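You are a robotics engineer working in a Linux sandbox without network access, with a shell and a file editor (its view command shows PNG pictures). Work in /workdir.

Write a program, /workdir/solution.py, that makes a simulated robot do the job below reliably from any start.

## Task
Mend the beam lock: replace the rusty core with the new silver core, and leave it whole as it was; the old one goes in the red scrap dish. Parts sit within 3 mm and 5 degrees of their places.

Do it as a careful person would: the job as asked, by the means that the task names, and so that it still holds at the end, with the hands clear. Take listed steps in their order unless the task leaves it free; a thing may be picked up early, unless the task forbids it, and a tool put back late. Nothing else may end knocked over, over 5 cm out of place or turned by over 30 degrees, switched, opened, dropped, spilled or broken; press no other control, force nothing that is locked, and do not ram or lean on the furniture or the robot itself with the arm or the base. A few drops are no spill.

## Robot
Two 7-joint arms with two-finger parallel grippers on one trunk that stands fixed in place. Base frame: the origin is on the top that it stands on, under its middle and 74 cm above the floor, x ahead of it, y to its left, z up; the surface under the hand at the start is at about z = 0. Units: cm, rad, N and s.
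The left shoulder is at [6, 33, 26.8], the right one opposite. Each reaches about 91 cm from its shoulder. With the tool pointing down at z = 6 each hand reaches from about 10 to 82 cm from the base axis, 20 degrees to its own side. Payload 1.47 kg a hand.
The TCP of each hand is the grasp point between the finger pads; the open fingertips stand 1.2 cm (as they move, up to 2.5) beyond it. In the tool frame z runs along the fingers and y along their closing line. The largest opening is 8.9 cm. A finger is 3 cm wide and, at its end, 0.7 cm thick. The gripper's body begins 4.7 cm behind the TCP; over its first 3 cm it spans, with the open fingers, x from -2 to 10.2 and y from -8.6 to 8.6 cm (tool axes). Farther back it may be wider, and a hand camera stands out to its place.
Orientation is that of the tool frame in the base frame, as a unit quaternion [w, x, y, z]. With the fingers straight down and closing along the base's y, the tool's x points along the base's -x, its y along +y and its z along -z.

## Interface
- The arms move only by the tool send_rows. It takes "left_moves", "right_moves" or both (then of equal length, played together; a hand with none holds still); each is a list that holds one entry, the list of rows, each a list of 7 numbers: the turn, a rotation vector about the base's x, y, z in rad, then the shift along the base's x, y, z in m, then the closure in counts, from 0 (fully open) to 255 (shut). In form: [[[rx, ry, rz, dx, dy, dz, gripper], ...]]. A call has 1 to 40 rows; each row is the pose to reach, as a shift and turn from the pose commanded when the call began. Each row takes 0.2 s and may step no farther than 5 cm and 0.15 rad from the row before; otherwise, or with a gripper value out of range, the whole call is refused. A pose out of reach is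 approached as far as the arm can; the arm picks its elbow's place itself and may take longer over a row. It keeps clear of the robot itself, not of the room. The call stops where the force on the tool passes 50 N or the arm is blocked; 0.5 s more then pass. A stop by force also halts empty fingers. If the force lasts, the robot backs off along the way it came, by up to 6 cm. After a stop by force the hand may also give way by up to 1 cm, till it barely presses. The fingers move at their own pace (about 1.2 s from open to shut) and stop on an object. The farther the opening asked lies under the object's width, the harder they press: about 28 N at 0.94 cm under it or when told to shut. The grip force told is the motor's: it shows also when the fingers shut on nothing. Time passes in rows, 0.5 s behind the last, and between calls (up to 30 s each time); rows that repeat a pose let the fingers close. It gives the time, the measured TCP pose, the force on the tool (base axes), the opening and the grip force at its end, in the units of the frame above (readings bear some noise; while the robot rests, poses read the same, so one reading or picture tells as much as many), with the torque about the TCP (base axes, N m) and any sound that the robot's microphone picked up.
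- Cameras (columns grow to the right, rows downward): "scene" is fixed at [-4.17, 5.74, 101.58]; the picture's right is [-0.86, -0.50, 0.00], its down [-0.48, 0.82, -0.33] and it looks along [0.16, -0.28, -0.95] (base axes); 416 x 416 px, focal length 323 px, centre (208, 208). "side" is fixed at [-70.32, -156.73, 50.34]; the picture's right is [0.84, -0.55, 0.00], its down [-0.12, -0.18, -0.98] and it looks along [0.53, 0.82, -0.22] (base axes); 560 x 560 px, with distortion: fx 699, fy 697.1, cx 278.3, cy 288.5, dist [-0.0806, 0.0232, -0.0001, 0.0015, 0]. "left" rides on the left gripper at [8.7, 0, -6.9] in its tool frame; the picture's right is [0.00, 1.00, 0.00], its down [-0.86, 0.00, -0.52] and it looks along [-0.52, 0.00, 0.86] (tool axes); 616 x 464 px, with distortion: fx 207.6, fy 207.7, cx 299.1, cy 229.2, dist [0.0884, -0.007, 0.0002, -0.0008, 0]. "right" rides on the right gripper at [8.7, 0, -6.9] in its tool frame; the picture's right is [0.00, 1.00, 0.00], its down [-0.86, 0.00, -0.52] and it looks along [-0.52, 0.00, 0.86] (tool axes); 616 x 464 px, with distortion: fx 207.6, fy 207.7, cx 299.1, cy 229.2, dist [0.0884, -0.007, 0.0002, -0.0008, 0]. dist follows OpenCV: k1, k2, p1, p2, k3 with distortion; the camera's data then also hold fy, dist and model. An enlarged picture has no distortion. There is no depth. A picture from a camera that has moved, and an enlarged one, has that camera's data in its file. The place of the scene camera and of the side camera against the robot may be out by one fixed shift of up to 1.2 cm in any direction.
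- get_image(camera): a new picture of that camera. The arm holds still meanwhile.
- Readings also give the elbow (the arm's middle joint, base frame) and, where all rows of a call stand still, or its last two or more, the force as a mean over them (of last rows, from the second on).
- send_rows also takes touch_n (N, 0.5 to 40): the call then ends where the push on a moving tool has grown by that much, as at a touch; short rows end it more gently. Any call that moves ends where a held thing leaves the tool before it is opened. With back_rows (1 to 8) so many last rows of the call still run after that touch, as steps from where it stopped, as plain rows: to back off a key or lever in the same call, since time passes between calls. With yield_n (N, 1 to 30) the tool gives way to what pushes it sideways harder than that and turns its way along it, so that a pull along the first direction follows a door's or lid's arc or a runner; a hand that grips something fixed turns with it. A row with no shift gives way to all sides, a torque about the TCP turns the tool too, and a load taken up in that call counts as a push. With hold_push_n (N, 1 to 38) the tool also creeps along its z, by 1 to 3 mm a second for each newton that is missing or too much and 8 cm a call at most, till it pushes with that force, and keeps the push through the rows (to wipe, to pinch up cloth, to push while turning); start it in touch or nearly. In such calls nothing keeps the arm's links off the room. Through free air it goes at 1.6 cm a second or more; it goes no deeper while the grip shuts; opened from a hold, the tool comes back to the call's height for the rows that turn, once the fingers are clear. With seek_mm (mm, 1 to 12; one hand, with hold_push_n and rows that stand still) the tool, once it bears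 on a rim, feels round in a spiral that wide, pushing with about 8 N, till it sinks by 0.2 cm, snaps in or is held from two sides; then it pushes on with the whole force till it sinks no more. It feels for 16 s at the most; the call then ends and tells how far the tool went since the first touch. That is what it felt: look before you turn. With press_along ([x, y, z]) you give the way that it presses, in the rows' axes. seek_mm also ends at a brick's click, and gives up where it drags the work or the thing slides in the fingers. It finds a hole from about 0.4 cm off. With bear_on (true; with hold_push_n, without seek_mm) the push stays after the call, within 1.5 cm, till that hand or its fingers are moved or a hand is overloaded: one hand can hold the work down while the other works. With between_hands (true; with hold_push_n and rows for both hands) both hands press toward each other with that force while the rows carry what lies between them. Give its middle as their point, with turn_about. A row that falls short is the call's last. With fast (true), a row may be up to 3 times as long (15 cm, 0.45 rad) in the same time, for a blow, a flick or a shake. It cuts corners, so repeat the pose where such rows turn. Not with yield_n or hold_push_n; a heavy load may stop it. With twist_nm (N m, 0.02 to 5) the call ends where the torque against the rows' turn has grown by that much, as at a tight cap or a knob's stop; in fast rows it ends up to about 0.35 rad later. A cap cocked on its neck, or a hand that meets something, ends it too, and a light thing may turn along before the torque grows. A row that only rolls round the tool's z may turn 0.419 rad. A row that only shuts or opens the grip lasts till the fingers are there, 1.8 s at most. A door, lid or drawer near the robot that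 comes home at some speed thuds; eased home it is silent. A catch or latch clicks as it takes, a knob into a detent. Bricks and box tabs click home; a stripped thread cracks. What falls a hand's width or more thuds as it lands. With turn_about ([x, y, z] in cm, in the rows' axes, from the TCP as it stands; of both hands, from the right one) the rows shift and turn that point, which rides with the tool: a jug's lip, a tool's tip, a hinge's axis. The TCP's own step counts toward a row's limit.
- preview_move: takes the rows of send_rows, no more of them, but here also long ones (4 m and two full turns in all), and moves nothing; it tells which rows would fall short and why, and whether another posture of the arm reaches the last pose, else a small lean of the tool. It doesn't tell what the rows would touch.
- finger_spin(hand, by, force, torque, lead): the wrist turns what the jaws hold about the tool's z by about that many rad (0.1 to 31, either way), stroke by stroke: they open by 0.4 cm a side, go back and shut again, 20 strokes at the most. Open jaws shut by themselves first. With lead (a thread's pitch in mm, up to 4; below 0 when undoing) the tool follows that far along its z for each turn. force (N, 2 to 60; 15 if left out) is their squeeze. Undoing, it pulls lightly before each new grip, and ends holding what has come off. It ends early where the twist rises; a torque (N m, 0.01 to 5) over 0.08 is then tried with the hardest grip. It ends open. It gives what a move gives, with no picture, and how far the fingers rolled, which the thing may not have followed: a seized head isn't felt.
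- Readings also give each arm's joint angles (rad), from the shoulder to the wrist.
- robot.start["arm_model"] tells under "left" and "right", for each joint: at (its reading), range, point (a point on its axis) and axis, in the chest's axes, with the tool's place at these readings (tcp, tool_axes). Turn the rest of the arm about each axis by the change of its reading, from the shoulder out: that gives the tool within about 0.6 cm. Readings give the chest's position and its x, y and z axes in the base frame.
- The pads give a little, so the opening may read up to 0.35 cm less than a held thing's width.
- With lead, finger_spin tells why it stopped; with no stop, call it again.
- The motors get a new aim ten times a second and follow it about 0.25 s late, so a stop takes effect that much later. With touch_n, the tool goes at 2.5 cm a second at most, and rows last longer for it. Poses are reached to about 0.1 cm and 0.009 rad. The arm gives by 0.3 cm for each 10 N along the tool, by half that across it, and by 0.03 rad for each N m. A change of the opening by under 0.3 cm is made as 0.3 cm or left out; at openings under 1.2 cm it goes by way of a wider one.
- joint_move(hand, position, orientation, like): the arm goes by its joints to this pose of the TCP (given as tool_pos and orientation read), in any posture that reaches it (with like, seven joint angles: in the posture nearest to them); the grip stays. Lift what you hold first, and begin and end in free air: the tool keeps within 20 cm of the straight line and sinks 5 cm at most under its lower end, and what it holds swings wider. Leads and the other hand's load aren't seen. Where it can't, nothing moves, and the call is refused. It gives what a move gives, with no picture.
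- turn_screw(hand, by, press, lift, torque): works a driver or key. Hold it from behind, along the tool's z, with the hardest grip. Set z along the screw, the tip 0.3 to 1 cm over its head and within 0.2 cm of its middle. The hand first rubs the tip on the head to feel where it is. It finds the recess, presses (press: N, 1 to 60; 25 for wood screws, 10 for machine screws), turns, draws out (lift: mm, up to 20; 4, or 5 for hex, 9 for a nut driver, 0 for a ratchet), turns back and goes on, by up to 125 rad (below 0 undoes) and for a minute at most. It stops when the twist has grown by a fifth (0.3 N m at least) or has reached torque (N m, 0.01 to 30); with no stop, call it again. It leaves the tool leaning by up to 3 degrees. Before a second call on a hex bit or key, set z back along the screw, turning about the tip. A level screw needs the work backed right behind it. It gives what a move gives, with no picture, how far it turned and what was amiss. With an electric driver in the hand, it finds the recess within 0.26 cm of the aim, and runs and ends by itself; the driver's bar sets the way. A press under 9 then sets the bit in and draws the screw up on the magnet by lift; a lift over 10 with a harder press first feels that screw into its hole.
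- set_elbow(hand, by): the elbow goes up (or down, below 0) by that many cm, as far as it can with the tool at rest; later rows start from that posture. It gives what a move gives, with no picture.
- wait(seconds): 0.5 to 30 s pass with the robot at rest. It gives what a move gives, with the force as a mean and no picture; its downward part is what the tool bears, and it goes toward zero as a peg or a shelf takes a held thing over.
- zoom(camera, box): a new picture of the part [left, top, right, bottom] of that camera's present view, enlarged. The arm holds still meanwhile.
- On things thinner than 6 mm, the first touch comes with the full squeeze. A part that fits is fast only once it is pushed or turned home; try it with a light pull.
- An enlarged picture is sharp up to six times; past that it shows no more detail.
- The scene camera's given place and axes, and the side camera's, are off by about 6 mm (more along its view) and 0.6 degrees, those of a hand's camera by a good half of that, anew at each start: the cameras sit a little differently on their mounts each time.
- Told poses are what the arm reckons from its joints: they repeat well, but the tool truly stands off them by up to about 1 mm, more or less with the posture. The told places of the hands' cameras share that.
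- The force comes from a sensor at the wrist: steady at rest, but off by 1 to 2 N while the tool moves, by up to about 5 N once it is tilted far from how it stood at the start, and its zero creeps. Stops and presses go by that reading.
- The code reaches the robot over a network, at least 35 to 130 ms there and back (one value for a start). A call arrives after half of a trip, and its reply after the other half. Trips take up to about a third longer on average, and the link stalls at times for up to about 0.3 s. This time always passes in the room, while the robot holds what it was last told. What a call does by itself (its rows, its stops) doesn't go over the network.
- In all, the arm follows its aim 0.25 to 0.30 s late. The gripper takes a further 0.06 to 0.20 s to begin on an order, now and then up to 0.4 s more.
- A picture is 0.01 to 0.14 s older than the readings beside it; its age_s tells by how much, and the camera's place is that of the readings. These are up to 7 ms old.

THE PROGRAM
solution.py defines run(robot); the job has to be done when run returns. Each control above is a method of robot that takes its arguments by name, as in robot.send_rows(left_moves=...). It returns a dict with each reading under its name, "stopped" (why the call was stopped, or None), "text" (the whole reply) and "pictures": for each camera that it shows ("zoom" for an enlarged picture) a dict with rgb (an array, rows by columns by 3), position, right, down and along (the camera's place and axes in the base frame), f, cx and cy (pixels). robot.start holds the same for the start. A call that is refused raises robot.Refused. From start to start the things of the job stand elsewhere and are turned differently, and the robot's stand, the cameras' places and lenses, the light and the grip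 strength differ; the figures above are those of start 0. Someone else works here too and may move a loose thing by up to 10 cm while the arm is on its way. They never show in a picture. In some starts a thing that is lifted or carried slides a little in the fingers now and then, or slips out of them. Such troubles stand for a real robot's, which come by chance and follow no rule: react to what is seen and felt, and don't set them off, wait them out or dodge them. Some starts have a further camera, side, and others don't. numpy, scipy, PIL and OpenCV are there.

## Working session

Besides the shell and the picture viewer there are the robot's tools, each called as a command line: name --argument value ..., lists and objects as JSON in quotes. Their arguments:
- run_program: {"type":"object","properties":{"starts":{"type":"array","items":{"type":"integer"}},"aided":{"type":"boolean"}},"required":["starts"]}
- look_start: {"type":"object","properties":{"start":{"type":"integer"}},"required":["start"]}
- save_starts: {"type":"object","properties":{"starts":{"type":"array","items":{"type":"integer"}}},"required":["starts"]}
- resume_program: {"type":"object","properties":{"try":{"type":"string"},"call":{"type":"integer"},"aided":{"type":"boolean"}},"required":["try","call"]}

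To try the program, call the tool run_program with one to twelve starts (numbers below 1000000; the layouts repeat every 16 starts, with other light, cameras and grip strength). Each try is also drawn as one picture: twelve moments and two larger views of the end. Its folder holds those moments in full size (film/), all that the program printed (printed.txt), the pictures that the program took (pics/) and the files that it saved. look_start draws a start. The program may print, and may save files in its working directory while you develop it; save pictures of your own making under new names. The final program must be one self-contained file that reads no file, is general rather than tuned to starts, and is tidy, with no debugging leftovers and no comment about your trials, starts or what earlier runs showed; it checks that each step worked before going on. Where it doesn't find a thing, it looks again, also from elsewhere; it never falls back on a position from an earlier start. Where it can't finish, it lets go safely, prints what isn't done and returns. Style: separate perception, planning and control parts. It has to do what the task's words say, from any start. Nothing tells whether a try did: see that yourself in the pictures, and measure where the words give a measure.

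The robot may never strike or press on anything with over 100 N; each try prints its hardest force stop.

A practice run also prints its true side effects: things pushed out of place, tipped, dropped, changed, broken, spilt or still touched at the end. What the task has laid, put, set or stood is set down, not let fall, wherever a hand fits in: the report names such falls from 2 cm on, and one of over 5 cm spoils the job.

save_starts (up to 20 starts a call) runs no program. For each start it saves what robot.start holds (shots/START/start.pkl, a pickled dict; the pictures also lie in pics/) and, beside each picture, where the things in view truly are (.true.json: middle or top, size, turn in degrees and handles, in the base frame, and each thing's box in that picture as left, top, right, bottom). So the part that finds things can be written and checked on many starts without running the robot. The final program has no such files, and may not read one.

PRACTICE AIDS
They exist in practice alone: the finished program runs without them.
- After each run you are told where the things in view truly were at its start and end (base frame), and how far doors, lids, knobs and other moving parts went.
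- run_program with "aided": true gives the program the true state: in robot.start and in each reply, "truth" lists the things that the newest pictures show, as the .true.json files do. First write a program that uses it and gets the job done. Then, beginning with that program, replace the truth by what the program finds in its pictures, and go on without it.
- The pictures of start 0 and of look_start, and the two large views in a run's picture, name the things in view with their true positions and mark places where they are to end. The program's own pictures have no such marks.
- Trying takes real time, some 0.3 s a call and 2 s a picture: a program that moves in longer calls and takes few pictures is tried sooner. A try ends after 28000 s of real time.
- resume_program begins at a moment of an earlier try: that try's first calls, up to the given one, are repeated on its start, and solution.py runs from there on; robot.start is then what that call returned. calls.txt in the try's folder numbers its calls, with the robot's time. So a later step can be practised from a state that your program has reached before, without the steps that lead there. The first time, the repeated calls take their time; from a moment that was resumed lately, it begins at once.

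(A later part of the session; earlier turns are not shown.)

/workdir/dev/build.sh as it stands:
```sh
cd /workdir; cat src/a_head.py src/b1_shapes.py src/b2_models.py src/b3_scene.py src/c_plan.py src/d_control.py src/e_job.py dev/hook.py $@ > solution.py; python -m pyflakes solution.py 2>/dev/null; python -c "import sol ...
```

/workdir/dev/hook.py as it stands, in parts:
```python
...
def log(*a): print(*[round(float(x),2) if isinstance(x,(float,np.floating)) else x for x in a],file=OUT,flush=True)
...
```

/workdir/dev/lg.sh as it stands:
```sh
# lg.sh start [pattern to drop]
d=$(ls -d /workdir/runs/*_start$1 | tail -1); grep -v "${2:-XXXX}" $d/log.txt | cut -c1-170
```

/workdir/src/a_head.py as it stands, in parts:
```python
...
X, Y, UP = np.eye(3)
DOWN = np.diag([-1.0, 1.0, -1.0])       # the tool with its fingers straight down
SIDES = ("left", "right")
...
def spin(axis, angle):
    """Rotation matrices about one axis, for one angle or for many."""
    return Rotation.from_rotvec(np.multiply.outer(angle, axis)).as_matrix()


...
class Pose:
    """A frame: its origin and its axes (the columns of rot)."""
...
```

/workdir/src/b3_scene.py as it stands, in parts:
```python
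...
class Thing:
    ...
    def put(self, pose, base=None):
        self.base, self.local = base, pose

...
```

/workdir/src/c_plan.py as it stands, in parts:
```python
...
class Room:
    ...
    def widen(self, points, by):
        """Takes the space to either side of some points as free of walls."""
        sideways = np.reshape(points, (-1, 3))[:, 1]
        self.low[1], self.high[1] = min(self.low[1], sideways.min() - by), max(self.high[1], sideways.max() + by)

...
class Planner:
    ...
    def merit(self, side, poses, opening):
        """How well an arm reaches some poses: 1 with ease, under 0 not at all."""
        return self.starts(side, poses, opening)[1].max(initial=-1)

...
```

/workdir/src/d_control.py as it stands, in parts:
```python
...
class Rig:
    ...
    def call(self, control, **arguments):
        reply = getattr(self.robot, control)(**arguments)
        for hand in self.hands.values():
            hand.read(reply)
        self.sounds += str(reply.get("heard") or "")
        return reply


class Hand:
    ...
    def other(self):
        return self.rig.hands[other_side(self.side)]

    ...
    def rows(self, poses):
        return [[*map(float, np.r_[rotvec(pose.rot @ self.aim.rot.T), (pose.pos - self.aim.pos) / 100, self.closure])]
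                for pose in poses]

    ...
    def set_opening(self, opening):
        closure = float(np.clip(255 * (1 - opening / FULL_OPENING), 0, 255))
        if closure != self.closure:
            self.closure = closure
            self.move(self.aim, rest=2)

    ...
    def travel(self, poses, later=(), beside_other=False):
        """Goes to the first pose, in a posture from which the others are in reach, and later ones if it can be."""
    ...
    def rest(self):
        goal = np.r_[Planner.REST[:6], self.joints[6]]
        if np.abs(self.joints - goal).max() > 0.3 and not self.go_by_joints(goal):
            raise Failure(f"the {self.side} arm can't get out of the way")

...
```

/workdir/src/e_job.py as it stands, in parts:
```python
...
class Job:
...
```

run_program --starts '[176,180,189,191]' --aided true

```text
start 176: the program ran to its end; ended at 562 s after 451 calls; force stops 0; side effects: none; picture: runs/024_start176/film.png
truly, at the start (base frame, cm): carrier beam middle [23.3, -23.7, 4.2], turned -94.0 degrees; new silver core middle [19.4, 15.8, 0.9], turned 140.0 degrees; retaining plate middle [23.3, -23.7, 8.1], turned -94.0 degrees; ring pin middle [26.1, -23.8, 8.5], turned -94.0 degrees; blue key middle [23.3, -23.7, 8.8], turned -94.0 degrees; rusty core middle [23.3, -23.7, 6.9], turned -94.0 degrees; scrap dish top [15.0, -55.0, 0.4], turned -97.0 degrees; beam lock leaflet middle [45.4, -29.0, 13.3], turned -102.0 degrees; core stand middle [19.2, 6.6, 1.2], turned -100.0 degrees; red scrap dish middle [15.0, -55.0, 1.5], turned -97.0 degrees
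truly, at the end (base frame, cm): carrier beam middle [23.3, -23.7, 4.2], turned -94.0 degrees; new silver core middle [23.3, -23.7, 6.9], turned -93.0 degrees; retaining plate middle [23.3, -23.7, 8.1], turned -94.0 degrees; ring pin middle [26.1, -23.8, 8.6], turned -94.0 degrees; blue key middle [23.3, -23.7, 8.8], turned -93.0 degrees; rusty core middle [15.0, -55.0, 2.0], turned 170.0 degrees; scrap dish top [15.0, -55.0, 0.4], turned -97.0 degrees; beam lock leaflet middle [45.4, -29.0, 13.3], turned -102.0 degrees
truly, parts that move: brown carton back bottom flap turns from 90 (shut) to 0 (open) degrees: 0 at the start, 0 to 0 on the way, 0 at the end; brown carton right bottom flap turns from 90 (shut) to 0 (open) degrees: -0 at the start, -0 to -0 on the way, -0 at the end; brown carton left bottom flap turns from 90 (shut) to 0 (open) degrees: 0 at the start, 0 to 0 on the way, 0 at the end; brown carton front bottom flap turns from 90 (shut) to 0 (open) degrees: 0 at the start, 0 to 0 on the way, 0 at the end
The new core is in the lock, the lock is whole again, and the rusty core is in the scrap dish.
 cpu 46

start 180: the program ran to its end; ended at 677 s after 477 calls; force stops 0; side effects: none; picture: runs/024_start180/film.png
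truly, at the start (base frame, cm): carrier beam middle [13.6, -2.7, 4.2], turned -84.0 degrees; new silver core middle [24.5, 26.8, 1.8], turned -15.0 degrees; retaining plate middle [13.6, -2.7, 8.1], turned -84.0 degrees; ring pin middle [16.4, -2.5, 8.5], turned -84.0 degrees; blue key middle [13.6, -2.7, 8.8], turned -84.0 degrees; scrap dish top [18.8, -36.3, 0.4], turned -77.0 degrees; beam lock leaflet middle [43.6, -1.8, 13.3], turned -75.0 degrees; red scrap dish middle [18.8, -36.3, 1.5], turned -77.0 degrees; core stand middle [20.9, 28.7, 1.2], turned -95.0 degrees; green t-shirt middle [31.3, -64.7, 4.1], its own corners (two of the hem, then the upper outer ends) [[44.4, -64.8, 0.3], [29.7, -67.1, 0.2], [40.9, -54.2, 0.1], [39.8, -71.4, 0.1]], the middle of its top edge [18.2, -62.1, 0.8], 13% lying open
truly, at the end (base frame, cm): carrier beam middle [13.6, -2.7, 4.2], turned -84.0 degrees; new silver core middle [13.6, -2.7, 6.9], turned 96.0 degrees; retaining plate middle [13.6, -2.7, 8.1], turned -84.0 degrees; ring pin middle [16.4, -2.5, 8.6], turned -84.0 degrees; blue key middle [13.6, -2.7, 8.8], turned -84.0 degrees; rusty core middle [18.7, -36.4, 2.0], turned 109.0 degrees; scrap dish top [18.8, -36.3, 0.4], turned -77.0 degrees
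The new core is in the lock, the lock is whole again, and the rusty core is in the scrap dish.
  TROUBLE the fingers missed the plate
  TROUBLE the plate is not where it was
 cpu 54

start 189: the program ran to its end; ended at 653 s after 488 calls; force stops 0; side effects: none; picture: runs/024_start189/film.png
truly, at the start (base frame, cm): carrier beam middle [20.1, 17.5, 4.2], turned -96.0 degrees; new silver core middle [21.8, 56.3, 0.9], turned 111.0 degrees; retaining plate middle [20.1, 17.5, 8.1], turned -96.0 degrees; ring pin middle [22.9, 17.2, 8.5], turned -96.0 degrees; blue key middle [20.1, 17.5, 8.8], turned -96.0 degrees; rusty core middle [20.1, 17.5, 6.9], turned -96.0 degrees; scrap dish top [20.2, -13.5, 0.4], turned -63.0 degrees; beam lock leaflet middle [43.3, 11.1, 13.3], turned -102.0 degrees; core stand middle [17.6, 48.9, 1.2], turned -100.0 degrees; red scrap dish middle [20.2, -13.5, 1.5], turned -63.0 degrees
truly, at the end (base frame, cm): carrier beam middle [20.1, 17.5, 4.2], turned -96.0 degrees; new silver core middle [20.1, 17.5, 6.9], turned 85.0 degrees; retaining plate middle [20.1, 17.5, 8.1], turned -96.0 degrees; ring pin middle [22.9, 17.2, 8.6], turned -96.0 degrees; blue key middle [20.1, 17.5, 8.9], turned -97.0 degrees; rusty core middle [20.1, -13.5, 2.0], turned 111.0 degrees; scrap dish top [20.2, -13.5, 0.4], turned -63.0 degrees; beam lock leaflet middle [43.3, 11.1, 13.3], turned -102.0 degrees; green t-shirt middle [31.3, -44.7, 4.1], its own corners (two of the hem, then the upper outer ends) [[44.4, -44.8, 0.3], [29.7, -47.1, 0.2], [41.0, -34.2, 0.1], [39.8, -51.4, 0.1]], the middle of its top edge [18.3, -42.1, 0.8], 13% lying open
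truly, parts that move: brown carton left bottom flap turns from 90 (shut) to 0 (open) degrees: 0 at the start, 0 to 0 on the way, 0 at the end; brown carton front bottom flap turns from 90 (shut) to 0 (open) degrees: 0 at the start, 0 to 0 on the way, 0 at the end; brown carton back bottom flap turns from 90 (shut) to 0 (open) degrees: 0 at the start, 0 to 0 on the way, 0 at the end; brown carton right bottom flap turns from 90 (shut) to 0 (open) degrees: -0 at the start, -0 to -0 on the way, -0 at the end
The new core is in the lock, the lock is whole again, and the rusty core is in the scrap dish.
  TROUBLE the fingers missed the plate
  TROUBLE the plate is not where it was
 cpu 61

start 191: the program ran to its end; ended at 462 s after 401 calls; force stops 0; side effects: none; picture: runs/024_start191/film.png
truly, at the start (base frame, cm): carrier beam middle [18.4, 6.0, 4.2], turned -77.0 degrees; new silver core middle [19.2, 43.4, 1.8], turned -32.0 degrees; retaining plate middle [18.4, 6.0, 8.1], turned -77.0 degrees; ring pin middle [21.1, 6.6, 8.5], turned -77.0 degrees; blue key middle [18.4, 6.0, 8.8], turned -77.0 degrees; rusty core middle [18.4, 6.0, 6.9], turned -77.0 degrees; scrap dish top [20.5, -27.7, 0.4], turned -71.0 degrees; beam lock leaflet middle [43.7, 10.8, 13.3], turned -103.0 degrees; core stand middle [18.7, 37.2, 1.2], turned -82.0 degrees
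truly, at the end (base frame, cm): carrier beam middle [18.4, 6.0, 4.2], turned -77.0 degrees; new silver core middle [33.1, 54.3, 0.9], turned 122.0 degrees; retaining plate middle [28.0, 23.9, 0.4], turned -77.0 degrees; ring pin middle [22.1, 34.4, 3.2], turned -82.0 degrees; blue key middle [29.3, 41.8, 0.3], turned -127.0 degrees; rusty core middle [20.7, -27.8, 2.0], turned -147.0 degrees; scrap dish top [20.5, -27.7, 0.4], turned -71.0 degrees; beam lock leaflet middle [43.7, 10.8, 13.3], turned -103.0 degrees
Stopped because the fingers find no room at the new core. Not done: fit the new core; fit the plate; fit the ring pin; fit the key; take the hands away.
  TROUBLE the left arm finds no way to [17. 33.  6.]
  TROUBLE the left arm finds no way to [17. 33.  6.]
  TROUBLE the left arm finds no way to [17. 33.  6.]
  TROUBLE the left arm finds no way to [17. 33.  6.]
  TROUBLE the key left the fingers
  TROUBLE the new core left the fingers
  TROUBLE the fingers find no room at the new core
  TROUBLE the fingers find no room at the new core
  TROUBLE the fingers find no room at the new core
  TROUBLE the fingers find no room at the new core
  TROUBLE the fingers find no room at the new core
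  TROUBLE the fingers find no room at the new core
 cpu 65
```

```bash
cd /workdir; sh dev/lg.sh 191 'glided\|touch' | tail -n +22 | cut -c1-170
```

```text
   [11] discover 0.68 l new core 0.81 err [-0.1  -0.19 -0.01] yaw -91.5 tilt 81.7/80
   [11] discover 0.67 l new core 0.69 err [ 0.12  0.33 -0.91] yaw -91.1 tilt 81.2/80
take the key out
   [12] locate l beam lock 0.72 err [ 0.13 -0.16] yaw 0.5 tilt 0.0/0
   closing [ 0.01  0.   -0.04] None
  pulled key left [ 0.6  0.1 -0.7] 
   by joints left key [ 0.43 -0.68  0.66  2.67  0.45  1.09 -0.58] [-0.39 -0.62  0.2   2.9  -2.99 -0.86 -1.75] 0.37
   refused it found no way there; nothing moved [-0.13 -0.73 -0.21  2.94 -2.59 -0.19 -1.57] [-0.39 -0.62  0.2   2.9  -2.99 -0.86 -1.75]
   refused it found no way there; nothing moved [-0.13 -0.73 -0.21  2.94 -2.59 -0.19 -1.57] [-0.39 -0.62  0.2   2.9  -2.99 -0.86 -1.75]
   refused it found no way there; nothing moved [-0.13 -0.73 -0.21  2.94 -2.59 -0.19 -1.57] [-0.39 -0.62  0.2   2.9  -2.99 -0.86 -1.75]
   refused it found no way there; nothing moved [-0.13 -0.73 -0.21  2.94 -2.59 -0.19 -1.57] [-0.39 -0.62  0.2   2.9  -2.99 -0.86 -1.75]
   by joints left key [-0.13 -0.73 -0.21  2.94 -2.59 -0.19 -1.57] [ 0.22 -0.62 -0.16  2.9   3.02 -0.85 -1.25] 0.32
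   refused it found no way there; nothing moved [ 0.17 -0.66 -0.18  2.91  2.02 -0.72 -1.31] [ 0.22 -0.62 -0.16  2.9   3.02 -0.85 -1.25]
   refused it found no way there; nothing moved [ 0.17 -0.66 -0.18  2.91  2.02 -0.72 -1.31] [ 0.22 -0.62 -0.16  2.9   3.02 -0.85 -1.25]
   refused it found no way there; nothing moved [ 0.17 -0.66 -0.18  2.91  2.02 -0.72 -1.31] [ 0.22 -0.62 -0.16  2.9   3.02 -0.85 -1.25]
   refused it found no way there; nothing moved [ 0.17 -0.66 -0.18  2.91  2.02 -0.72 -1.31] [ 0.22 -0.62 -0.16  2.9   3.02 -0.85 -1.25]
   by joints left key [ 0.17 -0.66 -0.18  2.91  2.02 -0.72 -1.31] [-2.8   0.63  2.92  2.9   2.97 -0.86 -1.16] 0.37
   refused it found no way there; nothing moved [-2.68  0.5   2.78  2.8   2.59 -0.92 -1.32] [-2.8   0.63  2.92  2.9   2.97 -0.86 -1.16]
   refused it found no way there; nothing moved [-2.52  0.49  2.65  2.74  2.66 -0.99 -1.15] [-2.8   0.63  2.92  2.9   2.97 -0.86 -1.16]
   refused it found no way there; nothing moved [-2.52  0.49  2.65  2.74  2.66 -0.99 -1.15] [-2.56  0.49  2.76  2.76  2.77 -0.94 -1.16]
   refused it found no way there; nothing moved [-2.55  0.69  2.68  2.78  2.69 -0.94 -0.98] [-2.8   0.63  2.92  2.9   2.97 -0.86 -1.16]
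   by joints left key [-2.55  0.69  2.68  2.78  2.69 -0.94 -0.98] [ 0.76 -0.73 -0.45  2.93  2.77 -0.93 -0.78] 0.25
   refused it found no way there; nothing moved [ 0.58 -0.68 -0.25  2.89  2.76 -0.85 -0.72] [ 0.76 -0.73 -0.45  2.93  2.77 -0.93 -0.78]
   refused it found no way there; nothing moved [ 0.58 -0.68 -0.25  2.89  2.76 -0.85 -0.72] [ 0.76 -0.73 -0.45  2.93  2.77 -0.93 -0.78]
   refused it found no way there; nothing moved [ 0.58 -0.68 -0.25  2.89  2.76 -0.85 -0.72] [ 0.76 -0.73 -0.45  2.93  2.77 -0.93 -0.78]
   refused it found no way there; nothing moved [ 0.58 -0.68 -0.25  2.89  2.76 -0.85 -0.72] [ 0.76 -0.73 -0.45  2.93  2.77 -0.93 -0.78]
   by joints left key [ 0.58 -0.68 -0.25  2.89  2.76 -0.85 -0.72] [ 1.29 -1.03 -0.68  2.99  2.51 -1.15 -0.25] 0.19
   refused it found no way there; nothing moved [ 0.91 -0.67 -0.51  2.79  2.71 -0.99 -0.46] [ 1.29 -1.03 -0.68  2.99  2.51 -1.15 -0.25]
   refused it found no way there; nothing moved [ 1.   -0.76 -0.55  2.83  2.66 -1.04 -0.42] [ 1.29 -1.03 -0.68  2.99  2.51 -1.15 -0.25]
   refused it found no way there; nothing moved [ 1.03 -0.79 -0.56  2.85  2.64 -1.04 -0.42] [ 1.29 -1.03 -0.68  2.99  2.51 -1.15 -0.25]
   refused it found no way there; nothing moved [ 1.03 -0.79 -0.56  2.85  2.64 -1.04 -0.42] [ 1.29 -1.03 -0.68  2.99  2.51 -1.15 -0.25]
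  TROUBLE the left arm finds no way to [17. 33.  6.]
   by joints left key [ 1.03 -0.79 -0.56  2.85  2.64 -1.04 -0.42] [ 0.22 -0.62 -0.16  2.9   3.02 -0.85 -1.25] 0.32
   refused it found no way there; nothing moved [ 0.51 -0.58 -0.29  2.81  2.76 -0.93 -0.98] [ 0.22 -0.62 -0.16  2.9   3.02 -0.85 -1.25]
   refused it found no way there; nothing moved [ 0.51 -0.58 -0.29  2.81  2.76 -0.93 -0.98] [ 0.22 -0.62 -0.16  2.9   3.02 -0.85 -1.25]
   refused it found no way there; nothing moved [ 0.51 -0.58 -0.29  2.81  2.76 -0.93 -0.98] [ 0.22 -0.62 -0.16  2.9   3.02 -0.85 -1.25]
   refused it found no way there; nothing moved [ 0.51 -0.58 -0.29  2.81  2.76 -0.93 -0.98] [ 0.22 -0.62 -0.16  2.9   3.02 -0.85 -1.25]
   by joints left key [ 0.51 -0.58 -0.29  2.81  2.76 -0.93 -0.98] [ 0.76 -0.73 -0.45  2.93  2.77 -0.93 -0.78] 0.25
   refused it found no way there; nothing moved [ 0.51 -0.58 -0.29  2.81  2.76 -0.93 -0.98] [ 0.76 -0.73 -0.45  2.93  2.77 -0.93 -0.78]
   refused it found no way there; nothing moved [ 0.51 -0.58 -0.29  2.81  2.76 -0.93 -0.98] [ 0.76 -0.73 -0.45  2.93  2.77 -0.93 -0.78]
   refused it found no way there; nothing moved [ 0.51 -0.58 -0.29  2.81  2.76 -0.93 -0.98] [ 0.76 -0.73 -0.45  2.93  2.77 -0.93 -0.78]
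   refused it found no way there; nothing moved [ 0.51 -0.58 -0.29  2.81  2.76 -0.93 -0.98] [ 0.76 -0.73 -0.45  2.93  2.77 -0.93 -0.78]
   by joints left key [ 0.51 -0.58 -0.29  2.81  2.76 -0.93 -0.98] [ 1.29 -1.03 -0.68  2.99  2.51 -1.15 -0.25] 0.19
   refused it found no way there; nothing moved [ 0.92 -0.88 -0.56  2.91  2.47 -0.92 -0.67] [ 1.29 -1.03 -0.68  2.99  2.51 -1.15 -0.25]
   refused it found no way there; nothing moved [ 0.92 -0.88 -0.56  2.91  2.47 -0.92 -0.67] [ 1.29 -1.03 -0.68  2.99  2.51 -1.15 -0.25]
   refused it found no way there; nothing moved [ 0.92 -0.88 -0.56  2.91  2.47 -0.92 -0.67] [ 1.29 -1.03 -0.68  2.99  2.51 -1.15 -0.25]
   refused it found no way there; nothing moved [ 0.92 -0.88 -0.56  2.91  2.47 -0.92 -0.67] [ 1.29 -1.03 -0.68  2.99  2.51 -1.15 -0.25]
   by joints left key [ 0.92 -0.88 -0.56  2.91  2.47 -0.92 -0.67] [-2.8   0.63  2.92  2.9   2.97 -0.86 -1.16] 0.37
   refused it found no way there; nothing moved [-0.97 -0.08  1.11  2.69  2.56 -0.97 -0.79] [-1.73  0.18  1.8   2.62  2.59 -0.98 -0.84]
   refused it found no way there; nothing moved [-2.2   0.44  2.44  2.7   2.79 -0.84 -1.03] [-2.79  0.62  2.91  2.9   2.97 -0.86 -1.15]
   refused it found no way there; nothing moved [-2.31  0.63  2.58  2.76  2.79 -0.85 -0.98] [-2.8   0.63  2.92  2.9   2.97 -0.86 -1.16]
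   refused it found no way there; nothing moved [-2.34  0.83  2.67  2.76  2.77 -0.86 -0.93] [-2.8   0.63  2.92  2.9   2.97 -0.86 -1.16]
   by joints left key [-2.34  0.83  2.67  2.76  2.77 -0.86 -0.93] [-0.39 -0.62  0.2   2.9  -2.99 -0.86 -1.75] 0.37
   refused it found no way there; nothing moved [-1.77  0.14  1.67  2.67  0.71 -0.87 -1.11] [-1.49 -0.09  1.24  2.66 -0.04 -0.88 -1.3 ]
   refused it found no way there; nothing moved [-1.77  0.14  1.67  2.67  0.71 -0.87 -1.11] [-1.44 -0.04  1.25  2.63 -0.15 -1.05 -1.3 ]
   refused it found no way there; nothing moved [-0.6  -0.34  0.13  2.2  -2.33 -0.77 -1.93] [-0.39 -0.62  0.2   2.9  -2.99 -0.86 -1.75]
   refused it found no way there; nothing moved [-0.6  -0.34  0.13  2.2  -2.33 -0.77 -1.93] [-0.39 -0.62  0.2   2.9  -2.99 -0.86 -1.75]
  TROUBLE the left arm finds no way to [17. 33.  6.]
   by joints left key [-0.6  -0.34  0.13  2.2  -2.33 -0.77 -1.93] [-0.39 -0.62  0.2   2.9  -2.99 -0.86 -1.75] 0.37
   refused it found no way there; nothing moved [-0.6  -0.34  0.13  2.2  -2.33 -0.77 -1.93] [-0.39 -0.62  0.2   2.9  -2.99 -0.86 -1.75]
   refused it found no way there; nothing moved [-0.6  -0.34  0.13  2.2  -2.33 -0.77 -1.93] [-0.39 -0.62  0.2   2.9  -2.99 -0.86 -1.75]
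   refused it found no way there; nothing moved [-0.6  -0.34  0.13  2.2  -2.33 -0.77 -1.93] [-0.39 -0.62  0.2   2.9  -2.99 -0.86 -1.75]
   refused it found no way there; nothing moved [-0.6  -0.34  0.13  2.2  -2.33 -0.77 -1.93] [-0.39 -0.62  0.2   2.9  -2.99 -0.86 -1.75]
   by joints left key [-0.6  -0.34  0.13  2.2  -2.33 -0.77 -1.93] [-2.8   0.63  2.92  2.9   2.97 -0.86 -1.16] 0.37
   refused it found no way there; nothing moved [-0.75 -0.24  0.62  2.3  -1.42 -0.85 -1.72] [-1.03 -0.15  1.21  2.4  -0.51 -0.97 -1.5 ]
   refused it found no way there; nothing moved [-0.75 -0.24  0.62  2.3  -1.42 -0.85 -1.72] [-0.97 -0.11  1.07  2.44 -0.73 -0.97 -1.56]
   refused it found no way there; nothing moved [-2.59  0.72  2.83  2.82  2.76 -0.89 -1.06] [-2.8   0.63  2.92  2.9   2.97 -0.86 -1.16]
   refused it found no way there; nothing moved [-2.59  0.72  2.83  2.82  2.76 -0.89 -1.06] [-2.63  0.71  2.85  2.83  2.8  -0.89 -1.08]
   by joints left key [-2.59  0.72  2.83  2.82  2.76 -0.89 -1.06] [ 2.75  0.62 -2.94  2.9  -2.99 -0.86 -1.75] 0.3
   refused it found no way there; nothing moved [ 2.34  0.67 -2.57  2.85 -2.63 -0.91 -1.81] [ 2.75  0.62 -2.94  2.9  -2.99 -0.86 -1.75]
   refused it found no way there; nothing moved [ 2.37  0.67 -2.63  2.86 -2.68 -0.9  -1.85] [ 2.75  0.62 -2.94  2.9  -2.99 -0.86 -1.75]
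   refused it found no way there; nothing moved [ 2.39  0.71 -2.66  2.86 -2.71 -0.92 -1.87] [ 2.69  0.64 -2.89  2.89 -2.94 -0.87 -1.77]
   refused it found no way there; nothing moved [ 2.48  0.7  -2.71  2.87 -2.73 -0.94 -1.92] [ 2.75  0.62 -2.94  2.9  -2.99 -0.86 -1.75]
   by joints left key [ 2.48  0.7  -2.71  2.87 -2.73 -0.94 -1.92] [ 0.22 -0.62 -0.16  2.9   3.02 -0.85 -1.25] 0.32
   refused it found no way there; nothing moved [ 0.54 -0.5  -0.45  2.86  2.23 -0.92 -1.32] [ 0.22 -0.62 -0.16  2.9   3.02 -0.85 -1.25]
   refused it found no way there; nothing moved [ 0.54 -0.5  -0.45  2.86  2.23 -0.92 -1.32] [ 0.22 -0.62 -0.16  2.9   3.02 -0.85 -1.25]
   refused it found no way there; nothing moved [ 0.54 -0.5  -0.45  2.86  2.23 -0.92 -1.32] [ 0.22 -0.62 -0.16  2.9   3.02 -0.85 -1.25]
   refused it found no way there; nothing moved [ 0.54 -0.5  -0.45  2.86  2.23 -0.92 -1.32] [ 0.22 -0.62 -0.16  2.9   3.02 -0.85 -1.25]
   by joints left key [ 0.54 -0.5  -0.45  2.86  2.23 -0.92 -1.32] [ 2.23  0.76 -2.66  2.93 -2.74 -0.95 -2.22] 0.24
   refused it found no way there; nothing moved [ 1.89  0.77 -2.43  2.93 -2.15 -0.92 -2.07] [ 2.23  0.76 -2.66  2.93 -2.74 -0.95 -2.22]
   refused it found no way there; nothing moved [ 1.89  0.77 -2.43  2.93 -2.15 -0.92 -2.07] [ 2.23  0.76 -2.66  2.93 -2.74 -0.95 -2.22]
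   refused it found no way there; nothing moved [ 1.89  0.77 -2.43  2.93 -2.15 -0.92 -2.07] [ 2.23  0.76 -2.66  2.93 -2.74 -0.95 -2.22]
   refused it found no way there; nothing moved [ 1.89  0.77 -2.43  2.93 -2.15 -0.92 -2.07] [ 2.23  0.76 -2.66  2.93 -2.74 -0.95 -2.22]
  TROUBLE the left arm finds no way to [17. 33.  6.]
   rows t: 227.0
left_tool_pos: [19.21, 33.03, 12.39]
left_orientation: [0.032, 0.6, 0.799, 0.003]
left_force: [0.2, -0.3, -0.2]
left_moment: [0.04, 0.01, 0.01]
left_grip_width: 0.59
left_grip_force: 26.5
lef
   by joints left key [ 1.95  0.84 -2.52  2.94 -2.53 -1.01 -2.38] [ 2.75  0.62 -2.94  2.9  -2.99 -0.86 -1.75] 0.3
   refused it found no way there; nothing moved [ 2.25  0.68 -2.65  2.82 -2.75 -0.84 -2.06] [ 2.75  0.62 -2.94  2.9  -2.99 -0.86 -1.75]
   refused it found no way there; nothing moved [ 2.25  0.68 -2.65  2.82 -2.75 -0.84 -2.06] [ 2.75  0.62 -2.94  2.9  -2.99 -0.86 -1.75]
   refused it found no way there; nothing moved [ 2.25  0.68 -2.65  2.82 -2.75 -0.84 -2.06] [ 2.75  0.62 -2.94  2.9  -2.99 -0.86 -1.75]
   refused it found no way there; nothing moved [ 2.25  0.68 -2.65  2.82 -2.75 -0.84 -2.06] [ 2.75  0.62 -2.94  2.9  -2.99 -0.86 -1.75]
   by joints left key [ 2.25  0.68 -2.65  2.82 -2.75 -0.84 -2.06] [ 2.23  0.76 -2.66  2.93 -2.74 -0.95 -2.22] 0.24
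   refused it found no way there; nothing moved [ 2.25  0.68 -2.65  2.82 -2.75 -0.84 -2.06] [ 2.23  0.76 -2.66  2.93 -2.74 -0.95 -2.22]
   refused it found no way there; nothing moved [ 2.25  0.68 -2.65  2.82 -2.75 -0.84 -2.06] [ 2.23  0.76 -2.66  2.93 -2.74 -0.95 -2.22]
   refused it found no way there; nothing moved [ 2.25  0.68 -2.65  2.82 -2.75 -0.84 -2.06] [ 2.23  0.76 -2.66  2.93 -2.74 -0.95 -2.22]
   refused it found no way there; nothing moved [ 2.25  0.68 -2.65  2.82 -2.75 -0.84 -2.06] [ 2.23  0.76 -2.66  2.93 -2.74 -0.95 -2.22]
   by joints left key [ 2.25  0.68 -2.65  2.82 -2.75 -0.84 -2.06] [-0.39 -0.62  0.2   2.9  -2.99 -0.86 -1.75] 0.37
   refused it found no way there; nothing moved [ 0.09 -0.46 -0.27  2.8  -2.88 -0.86 -1.82] [-0.39 -0.62  0.2   2.9  -2.99 -0.86 -1.75]
   refused it found no way there; nothing moved [ 0.09 -0.46 -0.27  2.8  -2.88 -0.86 -1.82] [-0.39 -0.62  0.2   2.9  -2.99 -0.86 -1.75]
   refused it found no way there; nothing moved [ 0.09 -0.46 -0.27  2.8  -2.88 -0.86 -1.82] [-0.39 -0.62  0.2   2.9  -2.99 -0.86 -1.75]
   refused it found no way there; nothing moved [ 0.09 -0.46 -0.27  2.8  -2.88 -0.86 -1.82] [-0.39 -0.62  0.2   2.9  -2.99 -0.86 -1.75]
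   by joints left key [ 0.09 -0.46 -0.27  2.8  -2.88 -0.86 -1.82] [ 1.71  1.07 -2.44  3.   -2.48 -1.18 -2.76] 0.19
   refused it found no way there; nothing moved [ 1.58  0.52 -1.84  2.75 -2.24 -1.37 -2.69] [ 1.71  1.07 -2.44  3.   -2.48 -1.18 -2.76]
   refused it found no way there; nothing moved [ 1.58  0.52 -1.84  2.75 -2.24 -1.37 -2.69] [ 1.71  1.07 -2.44  3.   -2.48 -1.18 -2.76]
   refused it found no way there; nothing moved [ 1.58  0.52 -1.84  2.75 -2.24 -1.37 -2.69] [ 1.71  1.07 -2.44  3.   -2.48 -1.18 -2.76]
   refused it found no way there; nothing moved [ 1.58  0.52 -1.84  2.75 -2.24 -1.37 -2.69] [ 1.71  1.07 -2.44  3.   -2.48 -1.18 -2.76]
   by joints left key [ 1.58  0.52 -1.84  2.75 -2.24 -1.37 -2.69] [ 0.22 -0.62 -0.16  2.9   3.02 -0.85 -1.25] 0.32
   refused it found no way there; nothing moved [ 0.41 -0.42 -0.35  2.84  2.15 -0.95 -1.44] [ 0.22 -0.62 -0.16  2.9   3.02 -0.85 -1.25]
   refused it found no way there; nothing moved [ 0.41 -0.42 -0.35  2.84  2.15 -0.95 -1.44] [ 0.22 -0.62 -0.16  2.9   3.02 -0.85 -1.25]
   refused it found no way there; nothing moved [ 0.41 -0.42 -0.35  2.84  2.15 -0.95 -1.44] [ 0.22 -0.62 -0.16  2.9   3.02 -0.85 -1.25]
   refused it found no way there; nothing moved [ 0.41 -0.42 -0.35  2.84  2.15 -0.95 -1.44] [ 0.22 -0.62 -0.16  2.9   3.02 -0.85 -1.25]
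  TROUBLE the left arm finds no way to [17. 33.  6.]
   by joints left key [ 0.41 -0.42 -0.35  2.84  2.15 -0.95 -1.44] [ 0.22 -0.62 -0.16  2.9   3.02 -0.85 -1.25] 0.32
   refused it found no way there; nothing moved [ 0.41 -0.42 -0.35  2.84  2.15 -0.95 -1.44] [ 0.22 -0.62 -0.16  2.9   3.02 -0.85 -1.25]
   refused it found no way there; nothing moved [ 0.41 -0.42 -0.35  2.84  2.15 -0.95 -1.44] [ 0.22 -0.62 -0.16  2.9   3.02 -0.85 -1.25]
   refused it found no way there; nothing moved [ 0.41 -0.42 -0.35  2.84  2.15 -0.95 -1.44] [ 0.22 -0.62 -0.16  2.9   3.02 -0.85 -1.25]
   refused it found no way there; nothing moved [ 0.41 -0.42 -0.35  2.84  2.15 -0.95 -1.44] [ 0.22 -0.62 -0.16  2.9   3.02 -0.85 -1.25]
   by joints left key [ 0.41 -0.42 -0.35  2.84  2.15 -0.95 -1.44] [ 0.76 -0.73 -0.45  2.93  2.77 -0.93 -0.78] 0.25
   refused it found no way there; nothing moved [ 0.41 -0.42 -0.35  2.84  2.15 -0.95 -1.44] [ 0.76 -0.73 -0.45  2.93  2.77 -0.93 -0.78]
   refused it found no way there; nothing moved [ 0.41 -0.42 -0.35  2.84  2.15 -0.95 -1.44] [ 0.76 -0.73 -0.45  2.93  2.77 -0.93 -0.78]
   refused it found no way there; nothing moved [ 0.41 -0.42 -0.35  2.84  2.15 -0.95 -1.44] [ 0.76 -0.73 -0.45  2.93  2.77 -0.93 -0.78]
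   refused it found no way there; nothing moved [ 0.41 -0.42 -0.35  2.84  2.15 -0.95 -1.44] [ 0.76 -0.73 -0.45  2.93  2.77 -0.93 -0.78]
   by joints left key [ 0.41 -0.42 -0.35  2.84  2.15 -0.95 -1.44] [-2.8   0.63  2.92  2.9   2.97 -0.86 -1.16] 0.37
   refused it found no way there; nothing moved [-2.24  0.51  2.52  2.67  2.83 -0.86 -0.98] [-2.8   0.63  2.92  2.9   2.97 -0.86 -1.16]
   refused it found no way there; nothing moved [-2.31  0.63  2.6   2.75  2.79 -0.86 -0.91] [-2.8   0.63  2.92  2.9   2.97 -0.86 -1.16]
   refused it found no way there; nothing moved [-2.33  0.71  2.66  2.78  2.77 -0.82 -0.87] [-2.78  0.65  2.91  2.89  2.96 -0.84 -1.15]
   refused it found no way there; nothing moved [-2.51  0.83  2.65  2.78  2.69 -0.86 -0.89] [-2.8   0.63  2.92  2.9   2.97 -0.86 -1.16]
   by joints left key [-2.51  0.83  2.65  2.78  2.69 -0.86 -0.89] [-0.39 -0.62  0.2   2.9  -2.99 -0.86 -1.75] 0.37
   jm stopped (left hand): the held thing left the tool; the commanded pose is now the measured one [-0.06  0.09  0.06 -0.03  0.51 -0.01  0.07]
  TROUBLE the key left the fingers
   [14] discover 0.83 l key 0.73 err [-0.14  0.28  0.  ] yaw 0.5 tilt 90.2/90
   [14] discover 0.61 l key 0.73 err [-0.14  0.28  0.  ] yaw 0.6 tilt 90.5/90
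   [14] discover 0.60 l key 0.41 err [-0.02  0.49  0.  ] yaw 10.0 tilt 90.3/90
take the ring pin out
   by joints left None [-1.84  0.6   1.91  2.06  2.56 -1.35 -1.29] [-0.75 -0.65  1.37  2.24 -2.44 -1.15 -1.09] 0.84
   [15] locate l beam lock 0.78 err [-0.    0.07] yaw 0.5 tilt 0.0/0
   closing [ 0.03 -0.03  0.  ] None
  pulled ring pin left [-0.3 -0.9 -2.3] 
   [16] locate l stand 0.87 err [-0.04  0.09] yaw 0.3 tilt 0.0/0
   [17] hold l ring pin 0.76 err [-0.    0.11  0.26] yaw -0.3 tilt 0.6/0
   press [-0.6 -0.2  6.1] 0.98 
  insert ring pin [0. 0.] 0.18 
   [18] locate l stand 0.88 err [-0.05  0.07] yaw 0.3 tilt 0.0/0
   [19] seat l ring pin 0.79 err [-0.03  0.08  0.06] yaw 0.7 tilt 5.2/6
take the plate off
   [20] locate l beam lock 0.8 err [-0.02 -0.03] yaw 0.4 tilt 0.0/0
   closing [-0.01  0.   -0.05] None
  pulled plate left [-0.1  0.6 -1. ] pop
   by joints left plate [-0.66 -0.73  1.34  2.31 -2.35 -1.17  0.47] [-1.24 -0.69  1.24  2.59 -2.34 -1.   -0.37] 0.82
  bare 0.0 21
  set down plate [0.01 0.   0.03]
   [23] discover 0.91 l plate 0.86 err [-0.    0.07  0.05] yaw 0.4 tilt 0.5/0
   [23] discover 0.91 l plate 0.72 err [-0.    0.07  0.04] yaw -179.6 tilt 0.3/0
   [23] discover 0.75 l plate 0.72 err [-0.    0.07  0.04] yaw -179.6 tilt 0.3/0
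   [23] discover 0.75 l plate 0.86 err [-0.    0.07  0.05] yaw 0.4 tilt 0.5/0
   [23] discover 0.57 l plate 0.86 err [-0.    0.07  0.05] yaw 0.4 tilt 0.5/0
   [23] discover 0.57 l plate 0.72 err [-0.    0.07  0.04] yaw -179.6 tilt 0.3/0
put the rusty core in the scrap dish
   by joints left None [-1.22 -0.65  1.24  2.58 -2.37 -0.97 -0.33] [ 1.16 -0.53 -0.02  2.72 -0.01  0.95 -1.75] 0.84
   [24] locate l beam lock 0.75 err [ 0.03 -0.13] yaw 0.4 tilt 0.0/0
   closing [ 0.07 -0.02  0.06] None
  pulled rusty core left [ 0.2 -1.5 -0.6] pop
   [25] locate l scrap dish 0.85 err [ 0.35 -0.08] yaw 0.4 tilt 0.0/0
  set down rusty core [ 0.02 -0.06  0.38]
   [27] discover 0.71 l rusty core 0.38 err [ 0.41 -0.72 -0.74] yaw -180.0 tilt 80.9/0
   [28] discover 0.71 l rusty core 0.38 err [-0.06  0.07 -0.75] yaw -14.7 tilt 81.3/0
   [29] discover 0.65 l rusty core 0.39 err [ 0.21 -0.19 -0.76] yaw 174.8 tilt 82.4/0
   [30] discover 0.92 l rusty core 0.81 err [ 0.21 -0.1   0.07] yaw -24.2 tilt 0.4/0
fit the new core
   by joints left None [ 1.25  0.61  0.1   1.43 -0.07  1.11 -2.77] [ 1.07  0.84 -2.1   2.86 -2.28 -1.    0.77] 0.81
   [31] locate l new core 0.69 err [ 0.14 -0.01  0.03] yaw -89.8 tilt 80.5/80
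  pick left [0.23 1.93 0.54] -1.0 1.2 Hold.END
   closing [0.06 0.   0.01] None
   rows t: 437.2
left_tool_pos: [27.65, 28.27, 27.52]
left_orientation: [0.176, -0.571, 0.782, -0.177]
left_force: [-0.6, 0.7, 0.2]
left_moment: [-0.09, -0.07, -0.03]
left_grip_width: 0.0
left_grip_force: 20.
  TROUBLE the new core left the fingers
   [33] discover 0.60 l new core 0.21 err [ -5.92 -30.37  -0.04] yaw 157.4 tilt 80.1/81
   [34] discover 0.58 l new core 0.43 err [  8.2  -26.48  -0.04] yaw 106.1 tilt 79.3/81
   [35] discover 0.58 l new core 0.39 err [-11.65 -20.24   2.4 ] yaw 67.2 tilt 81.5/81
   [36] discover 0.72 l new core 0.38 err [ -5.78 -30.12   0.7 ] yaw -74.0 tilt 0.9/81
   [37] discover 0.63 l new core 0.37 err [-11.78 -20.58   2.9 ] yaw -29.5 tilt 0.8/81
   [38] discover 0.58 l new core 0.4 err [  3.8  -30.89   0.7 ] yaw -116.0 tilt 1.0/81
   [40] discover 0.76 l new core 0.53 err [  7.85 -43.87  -0.04] yaw 90.3 tilt 80.6/81
   [41] discover 0.74 l new core 0.46 err [-16.64 -37.82   5.1 ] yaw -100.8 tilt 75.5/81
   [42] discover 0.72 l new core 0.46 err [-17.08 -36.53   4.74] yaw 62.9 tilt 80.9/81
   [43] discover 0.86 l new core 0.35 err [ -5.08 -29.45   0.7 ] yaw 1.1 tilt 0.5/81
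   [44] discover 0.81 l new core 0.53 err [  7.68 -43.28   0.7 ] yaw -171.9 tilt 1.7/81
   [44] discover 0.79 l new core 0.41 err [  6.72 -41.47   0.7 ] yaw 82.0 tilt 0.0/81
  TROUBLE the fingers find no room at the new core
  TROUBLE the fingers find no room at the new core
  TROUBLE the fingers find no room at the new core
  TROUBLE the fingers find no room at the new core
  TROUBLE the fingers find no room at the new core
  TROUBLE the fingers find no room at the new core
```

```bash
cd /workdir; sh dev/lg.sh 180 'glided\|touch' | sed -n '/fit the plate/,/fit the ring/p' | cut -c1-150;  sh dev/lg.sh 189 'glided\|touch' | grep -B8 -A3 'missed the plate' | cut -c1-150; grep -h 'insert\|seated' runs/024*/log.txt | cut -c1-60 | paste - - -
```

```text
fit the plate
   worth -1.0 0.8
   worth -1.0 0.8
   worth -1.0 0.8
   by joints left None [ 2.29  0.39 -2.33  1.75  0.06  1.55 -1.23] [ 1.24  0.27 -0.14  2.14  0.06  0.73  1.17] 0.8
   [44] locate l plate 0.86 err [-0.01  0.08 -0.06] yaw -0.0 tilt 0.2/0
   closing [ 0.01 -0.02 -0.05] None
   grasp 0.0 2.86 3.94
  TROUBLE the fingers missed the plate
   [45] locate l plate 0.05 err [ 2.4  -3.97 -0.06] yaw -14.8 tilt 0.5/0
  TROUBLE the plate is not where it was
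   [47] discover 0.95 l plate 0.82 err [-0.09 -0.03 -0.02] yaw 0.3 tilt 0.8/0
   [47] discover 0.95 l plate 0.7 err [-0.1  -0.03 -0.02] yaw -179.7 tilt 0.8/0
   [47] discover 0.72 l plate 0.7 err [-0.1  -0.03 -0.02] yaw -179.7 tilt 0.7/0
   [47] discover 0.72 l plate 0.82 err [-0.09 -0.03 -0.02] yaw 0.3 tilt 0.8/0
   [47] discover 0.67 l plate 0.82 err [-0.09 -0.03 -0.02] yaw 0.3 tilt 0.8/0
   [47] discover 0.67 l plate 0.7 err [-0.1  -0.03 -0.02] yaw -179.7 tilt 0.8/0
   [48] locate l plate 0.92 err [ 0.03  0.09 -0.07] yaw 0.1 tilt 0.1/0
   closing [0.02 0.03 0.  ] None
  pulled plate left [ 0.3  0.1 -1.5] 
   [49] locate l beam lock 0.8 err [-0.06  0.02] yaw 0.2 tilt 0.0/0
   [50] hold l plate 0.77 err [-0.02  0.1  -0.03] yaw 0.1 tilt 0.2/0
   press [-0.8  1.4  6.7] 0.95 
  insert plate [0. 0.] 0.16 
   press [ 0.4  3.2 18.4] 0.84 
   press [-0.6  0.8  6.5] 0.72 
   press [-0.7  4.1 27.4] 0.55 snap
   rows t: 546.2
left_tool_pos: [13.54, -2.42, 10.96]
left_orientation: [0.005, 0.999, 0.052, 0.002]
left_force: [-0.2, 0.7, 1.4]
left_moment: [-0.04, 0.0, 0.02]
left_grip_width: 1.89
left_grip_force: 0.2
lef
   [51] locate l beam lock 0.82 err [-0.03  0.04] yaw 0.0 tilt 0.0/0
   [52] seat l plate 0.89 err [-0.01  0.04  0.01] yaw 0.0 tilt 0.4/0
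  seated 0.06 0.01 snap
fit the ring pin
   press [-0.4 -2.9 10.3] 0.72 snap
   [53] locate r beam lock 0.8 err [0.   0.04] yaw -0.2 tilt 0.0/0
   [54] seat r new core 0.8 err [0.02 0.04 0.  ] yaw -0.7 tilt 0.2/0
  seated 0.03 0.01 snap
fit the plate
   [55] locate l plate 0.72 err [-0.06  0.06  0.  ] yaw -0.2 tilt 0.4/0
   closing [0.02 0.06 0.06] None
   grasp 0.0 2.86 3.94
  TROUBLE the fingers missed the plate
   [56] locate l plate 0.24 err [-3.71 -4.28 -0.01] yaw -8.1 tilt 0.1/0
  TROUBLE the plate is not where it was
   [58] discover 0.97 l plate 0.8 err [-0.09  0.14  0.01] yaw 0.4 tilt 0.1/0
  insert key [0. 0.] -0.01 	  insert ring pin [0. 0.] 0.02 	  insert new core [0. 0.] 0.15 
  seated 0.01 0.01 snap	  insert plate [0. 0.] 0.16 	  seated 0.08 0.01 snap
  insert ring pin [0. 0.] 0.66 	  seated 0.04 0.02 snap	  insert key [0. 0.] 0.06 snap
  seated 0.16 0.01 snap	  insert key [0. 0.] -0.03 	  insert ring pin [0. 0.] 0.01 
  insert new core [0. 0.] 0.16 	  seated 0.08 0.01 snap	  insert plate [0. 0.] 0.16 
  seated 0.06 0.01 snap	  insert ring pin [0. 0.] 0.4 	  seated 0.08 0.01 snap
  insert key [0. 0.] -0.04 snap	  seated 0.14 0.02 snap	  insert key [0. 0.] 0.1 
  insert ring pin [0. 0.] 0.02 	  insert new core [0. 0.] 0.15 	  seated 0.03 0.01 snap
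  insert plate [0. 0.] 0.21 	  seated 0.11 0.01 snap	  insert ring pin [0. 0.] 0.75 
  seated 0.04 0.01 snap	  insert key [0. 0.] 0.04 snap	  seated 0.14 0.03 snap
  insert ring pin [0. 0.] 0.18 		
```

```bash
cd /workdir; cat > dev/pv.py <<'E'

def steps(self):
    def go():
        out=[]
        for side in SIDES:
            hand=self.hands[side]; hand.set_opening(0.6)
        for side in SIDES:
            hand=self.hands[side]; hand.other.rest()
            hand.travel([Pose([30,12 if side=='left' else -12,30],DOWN)])
            for (x,y) in [(15,33),(17,33),(18.5,33),(20,33),(16,27),(16,39),(12,22),(12,44)]:
                for yaw in (0,0.5,1,1.5):
                    for z in (6.4,):
                        tool=Pose([x,y,z],spin(UP,yaw*np.pi+0.14)@DOWN)
                        t=self.rig.call('preview_move',**{side+'_moves':[hand.rows([tool])]})['text']
                        log(side,x,y,yaw,z,self.planner.merit(side,[tool],0.6),'|',t.replace('\n',' ')[:330])
    self.scene.leaflet.put(Pose([200,0,0])); self.room.widen([0,0,0],90)
    return [('x',go)]
Job.steps=steps
E
sh dev/build.sh dev/pv.py
```

```text
(no output)
```

run_program --starts '[15]' --aided true

```text
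start 15: the program ran to its end; ended at 33 s after 81 calls; force stops 0; side effects: none; picture: runs/025_start15/film.png
truly, at the start (base frame, cm): carrier beam middle [18.4, 6.0, 4.2], turned -77.0 degrees; new silver core middle [19.2, 43.4, 1.8], turned -32.0 degrees; retaining plate middle [18.4, 6.0, 8.1], turned -77.0 degrees; ring pin middle [21.1, 6.6, 8.5], turned -77.0 degrees; blue key middle [18.4, 6.0, 8.8], turned -77.0 degrees; scrap dish top [20.5, -27.7, 0.4], turned -71.0 degrees; beam lock leaflet middle [43.7, 10.8, 13.3], turned -103.0 degrees; core stand middle [18.7, 37.2, 1.2], turned -82.0 degrees; red scrap dish middle [20.5, -27.7, 1.5], turned -71.0 degrees
truly, at the end (base frame, cm): carrier beam middle [18.4, 6.0, 4.2], turned -77.0 degrees; new silver core middle [19.2, 43.4, 1.8], turned -32.0 degrees; retaining plate middle [18.4, 6.0, 8.1], turned -77.0 degrees; ring pin middle [21.1, 6.6, 8.5], turned -77.0 degrees; blue key middle [18.4, 6.0, 8.8], turned -77.0 degrees; rusty core middle [18.4, 6.0, 6.9], turned -77.0 degrees; scrap dish top [20.5, -27.7, 0.4], turned -71.0 degrees; beam lock leaflet middle [42.3, 7.0, 13.3], turned -95.0 degrees; red scrap dish middle [20.5, -27.7, 1.5], turned -71.0 degrees
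The new core is in the lock, the lock is whole again, and the rusty core is in the scrap dish.
 cpu 1
```

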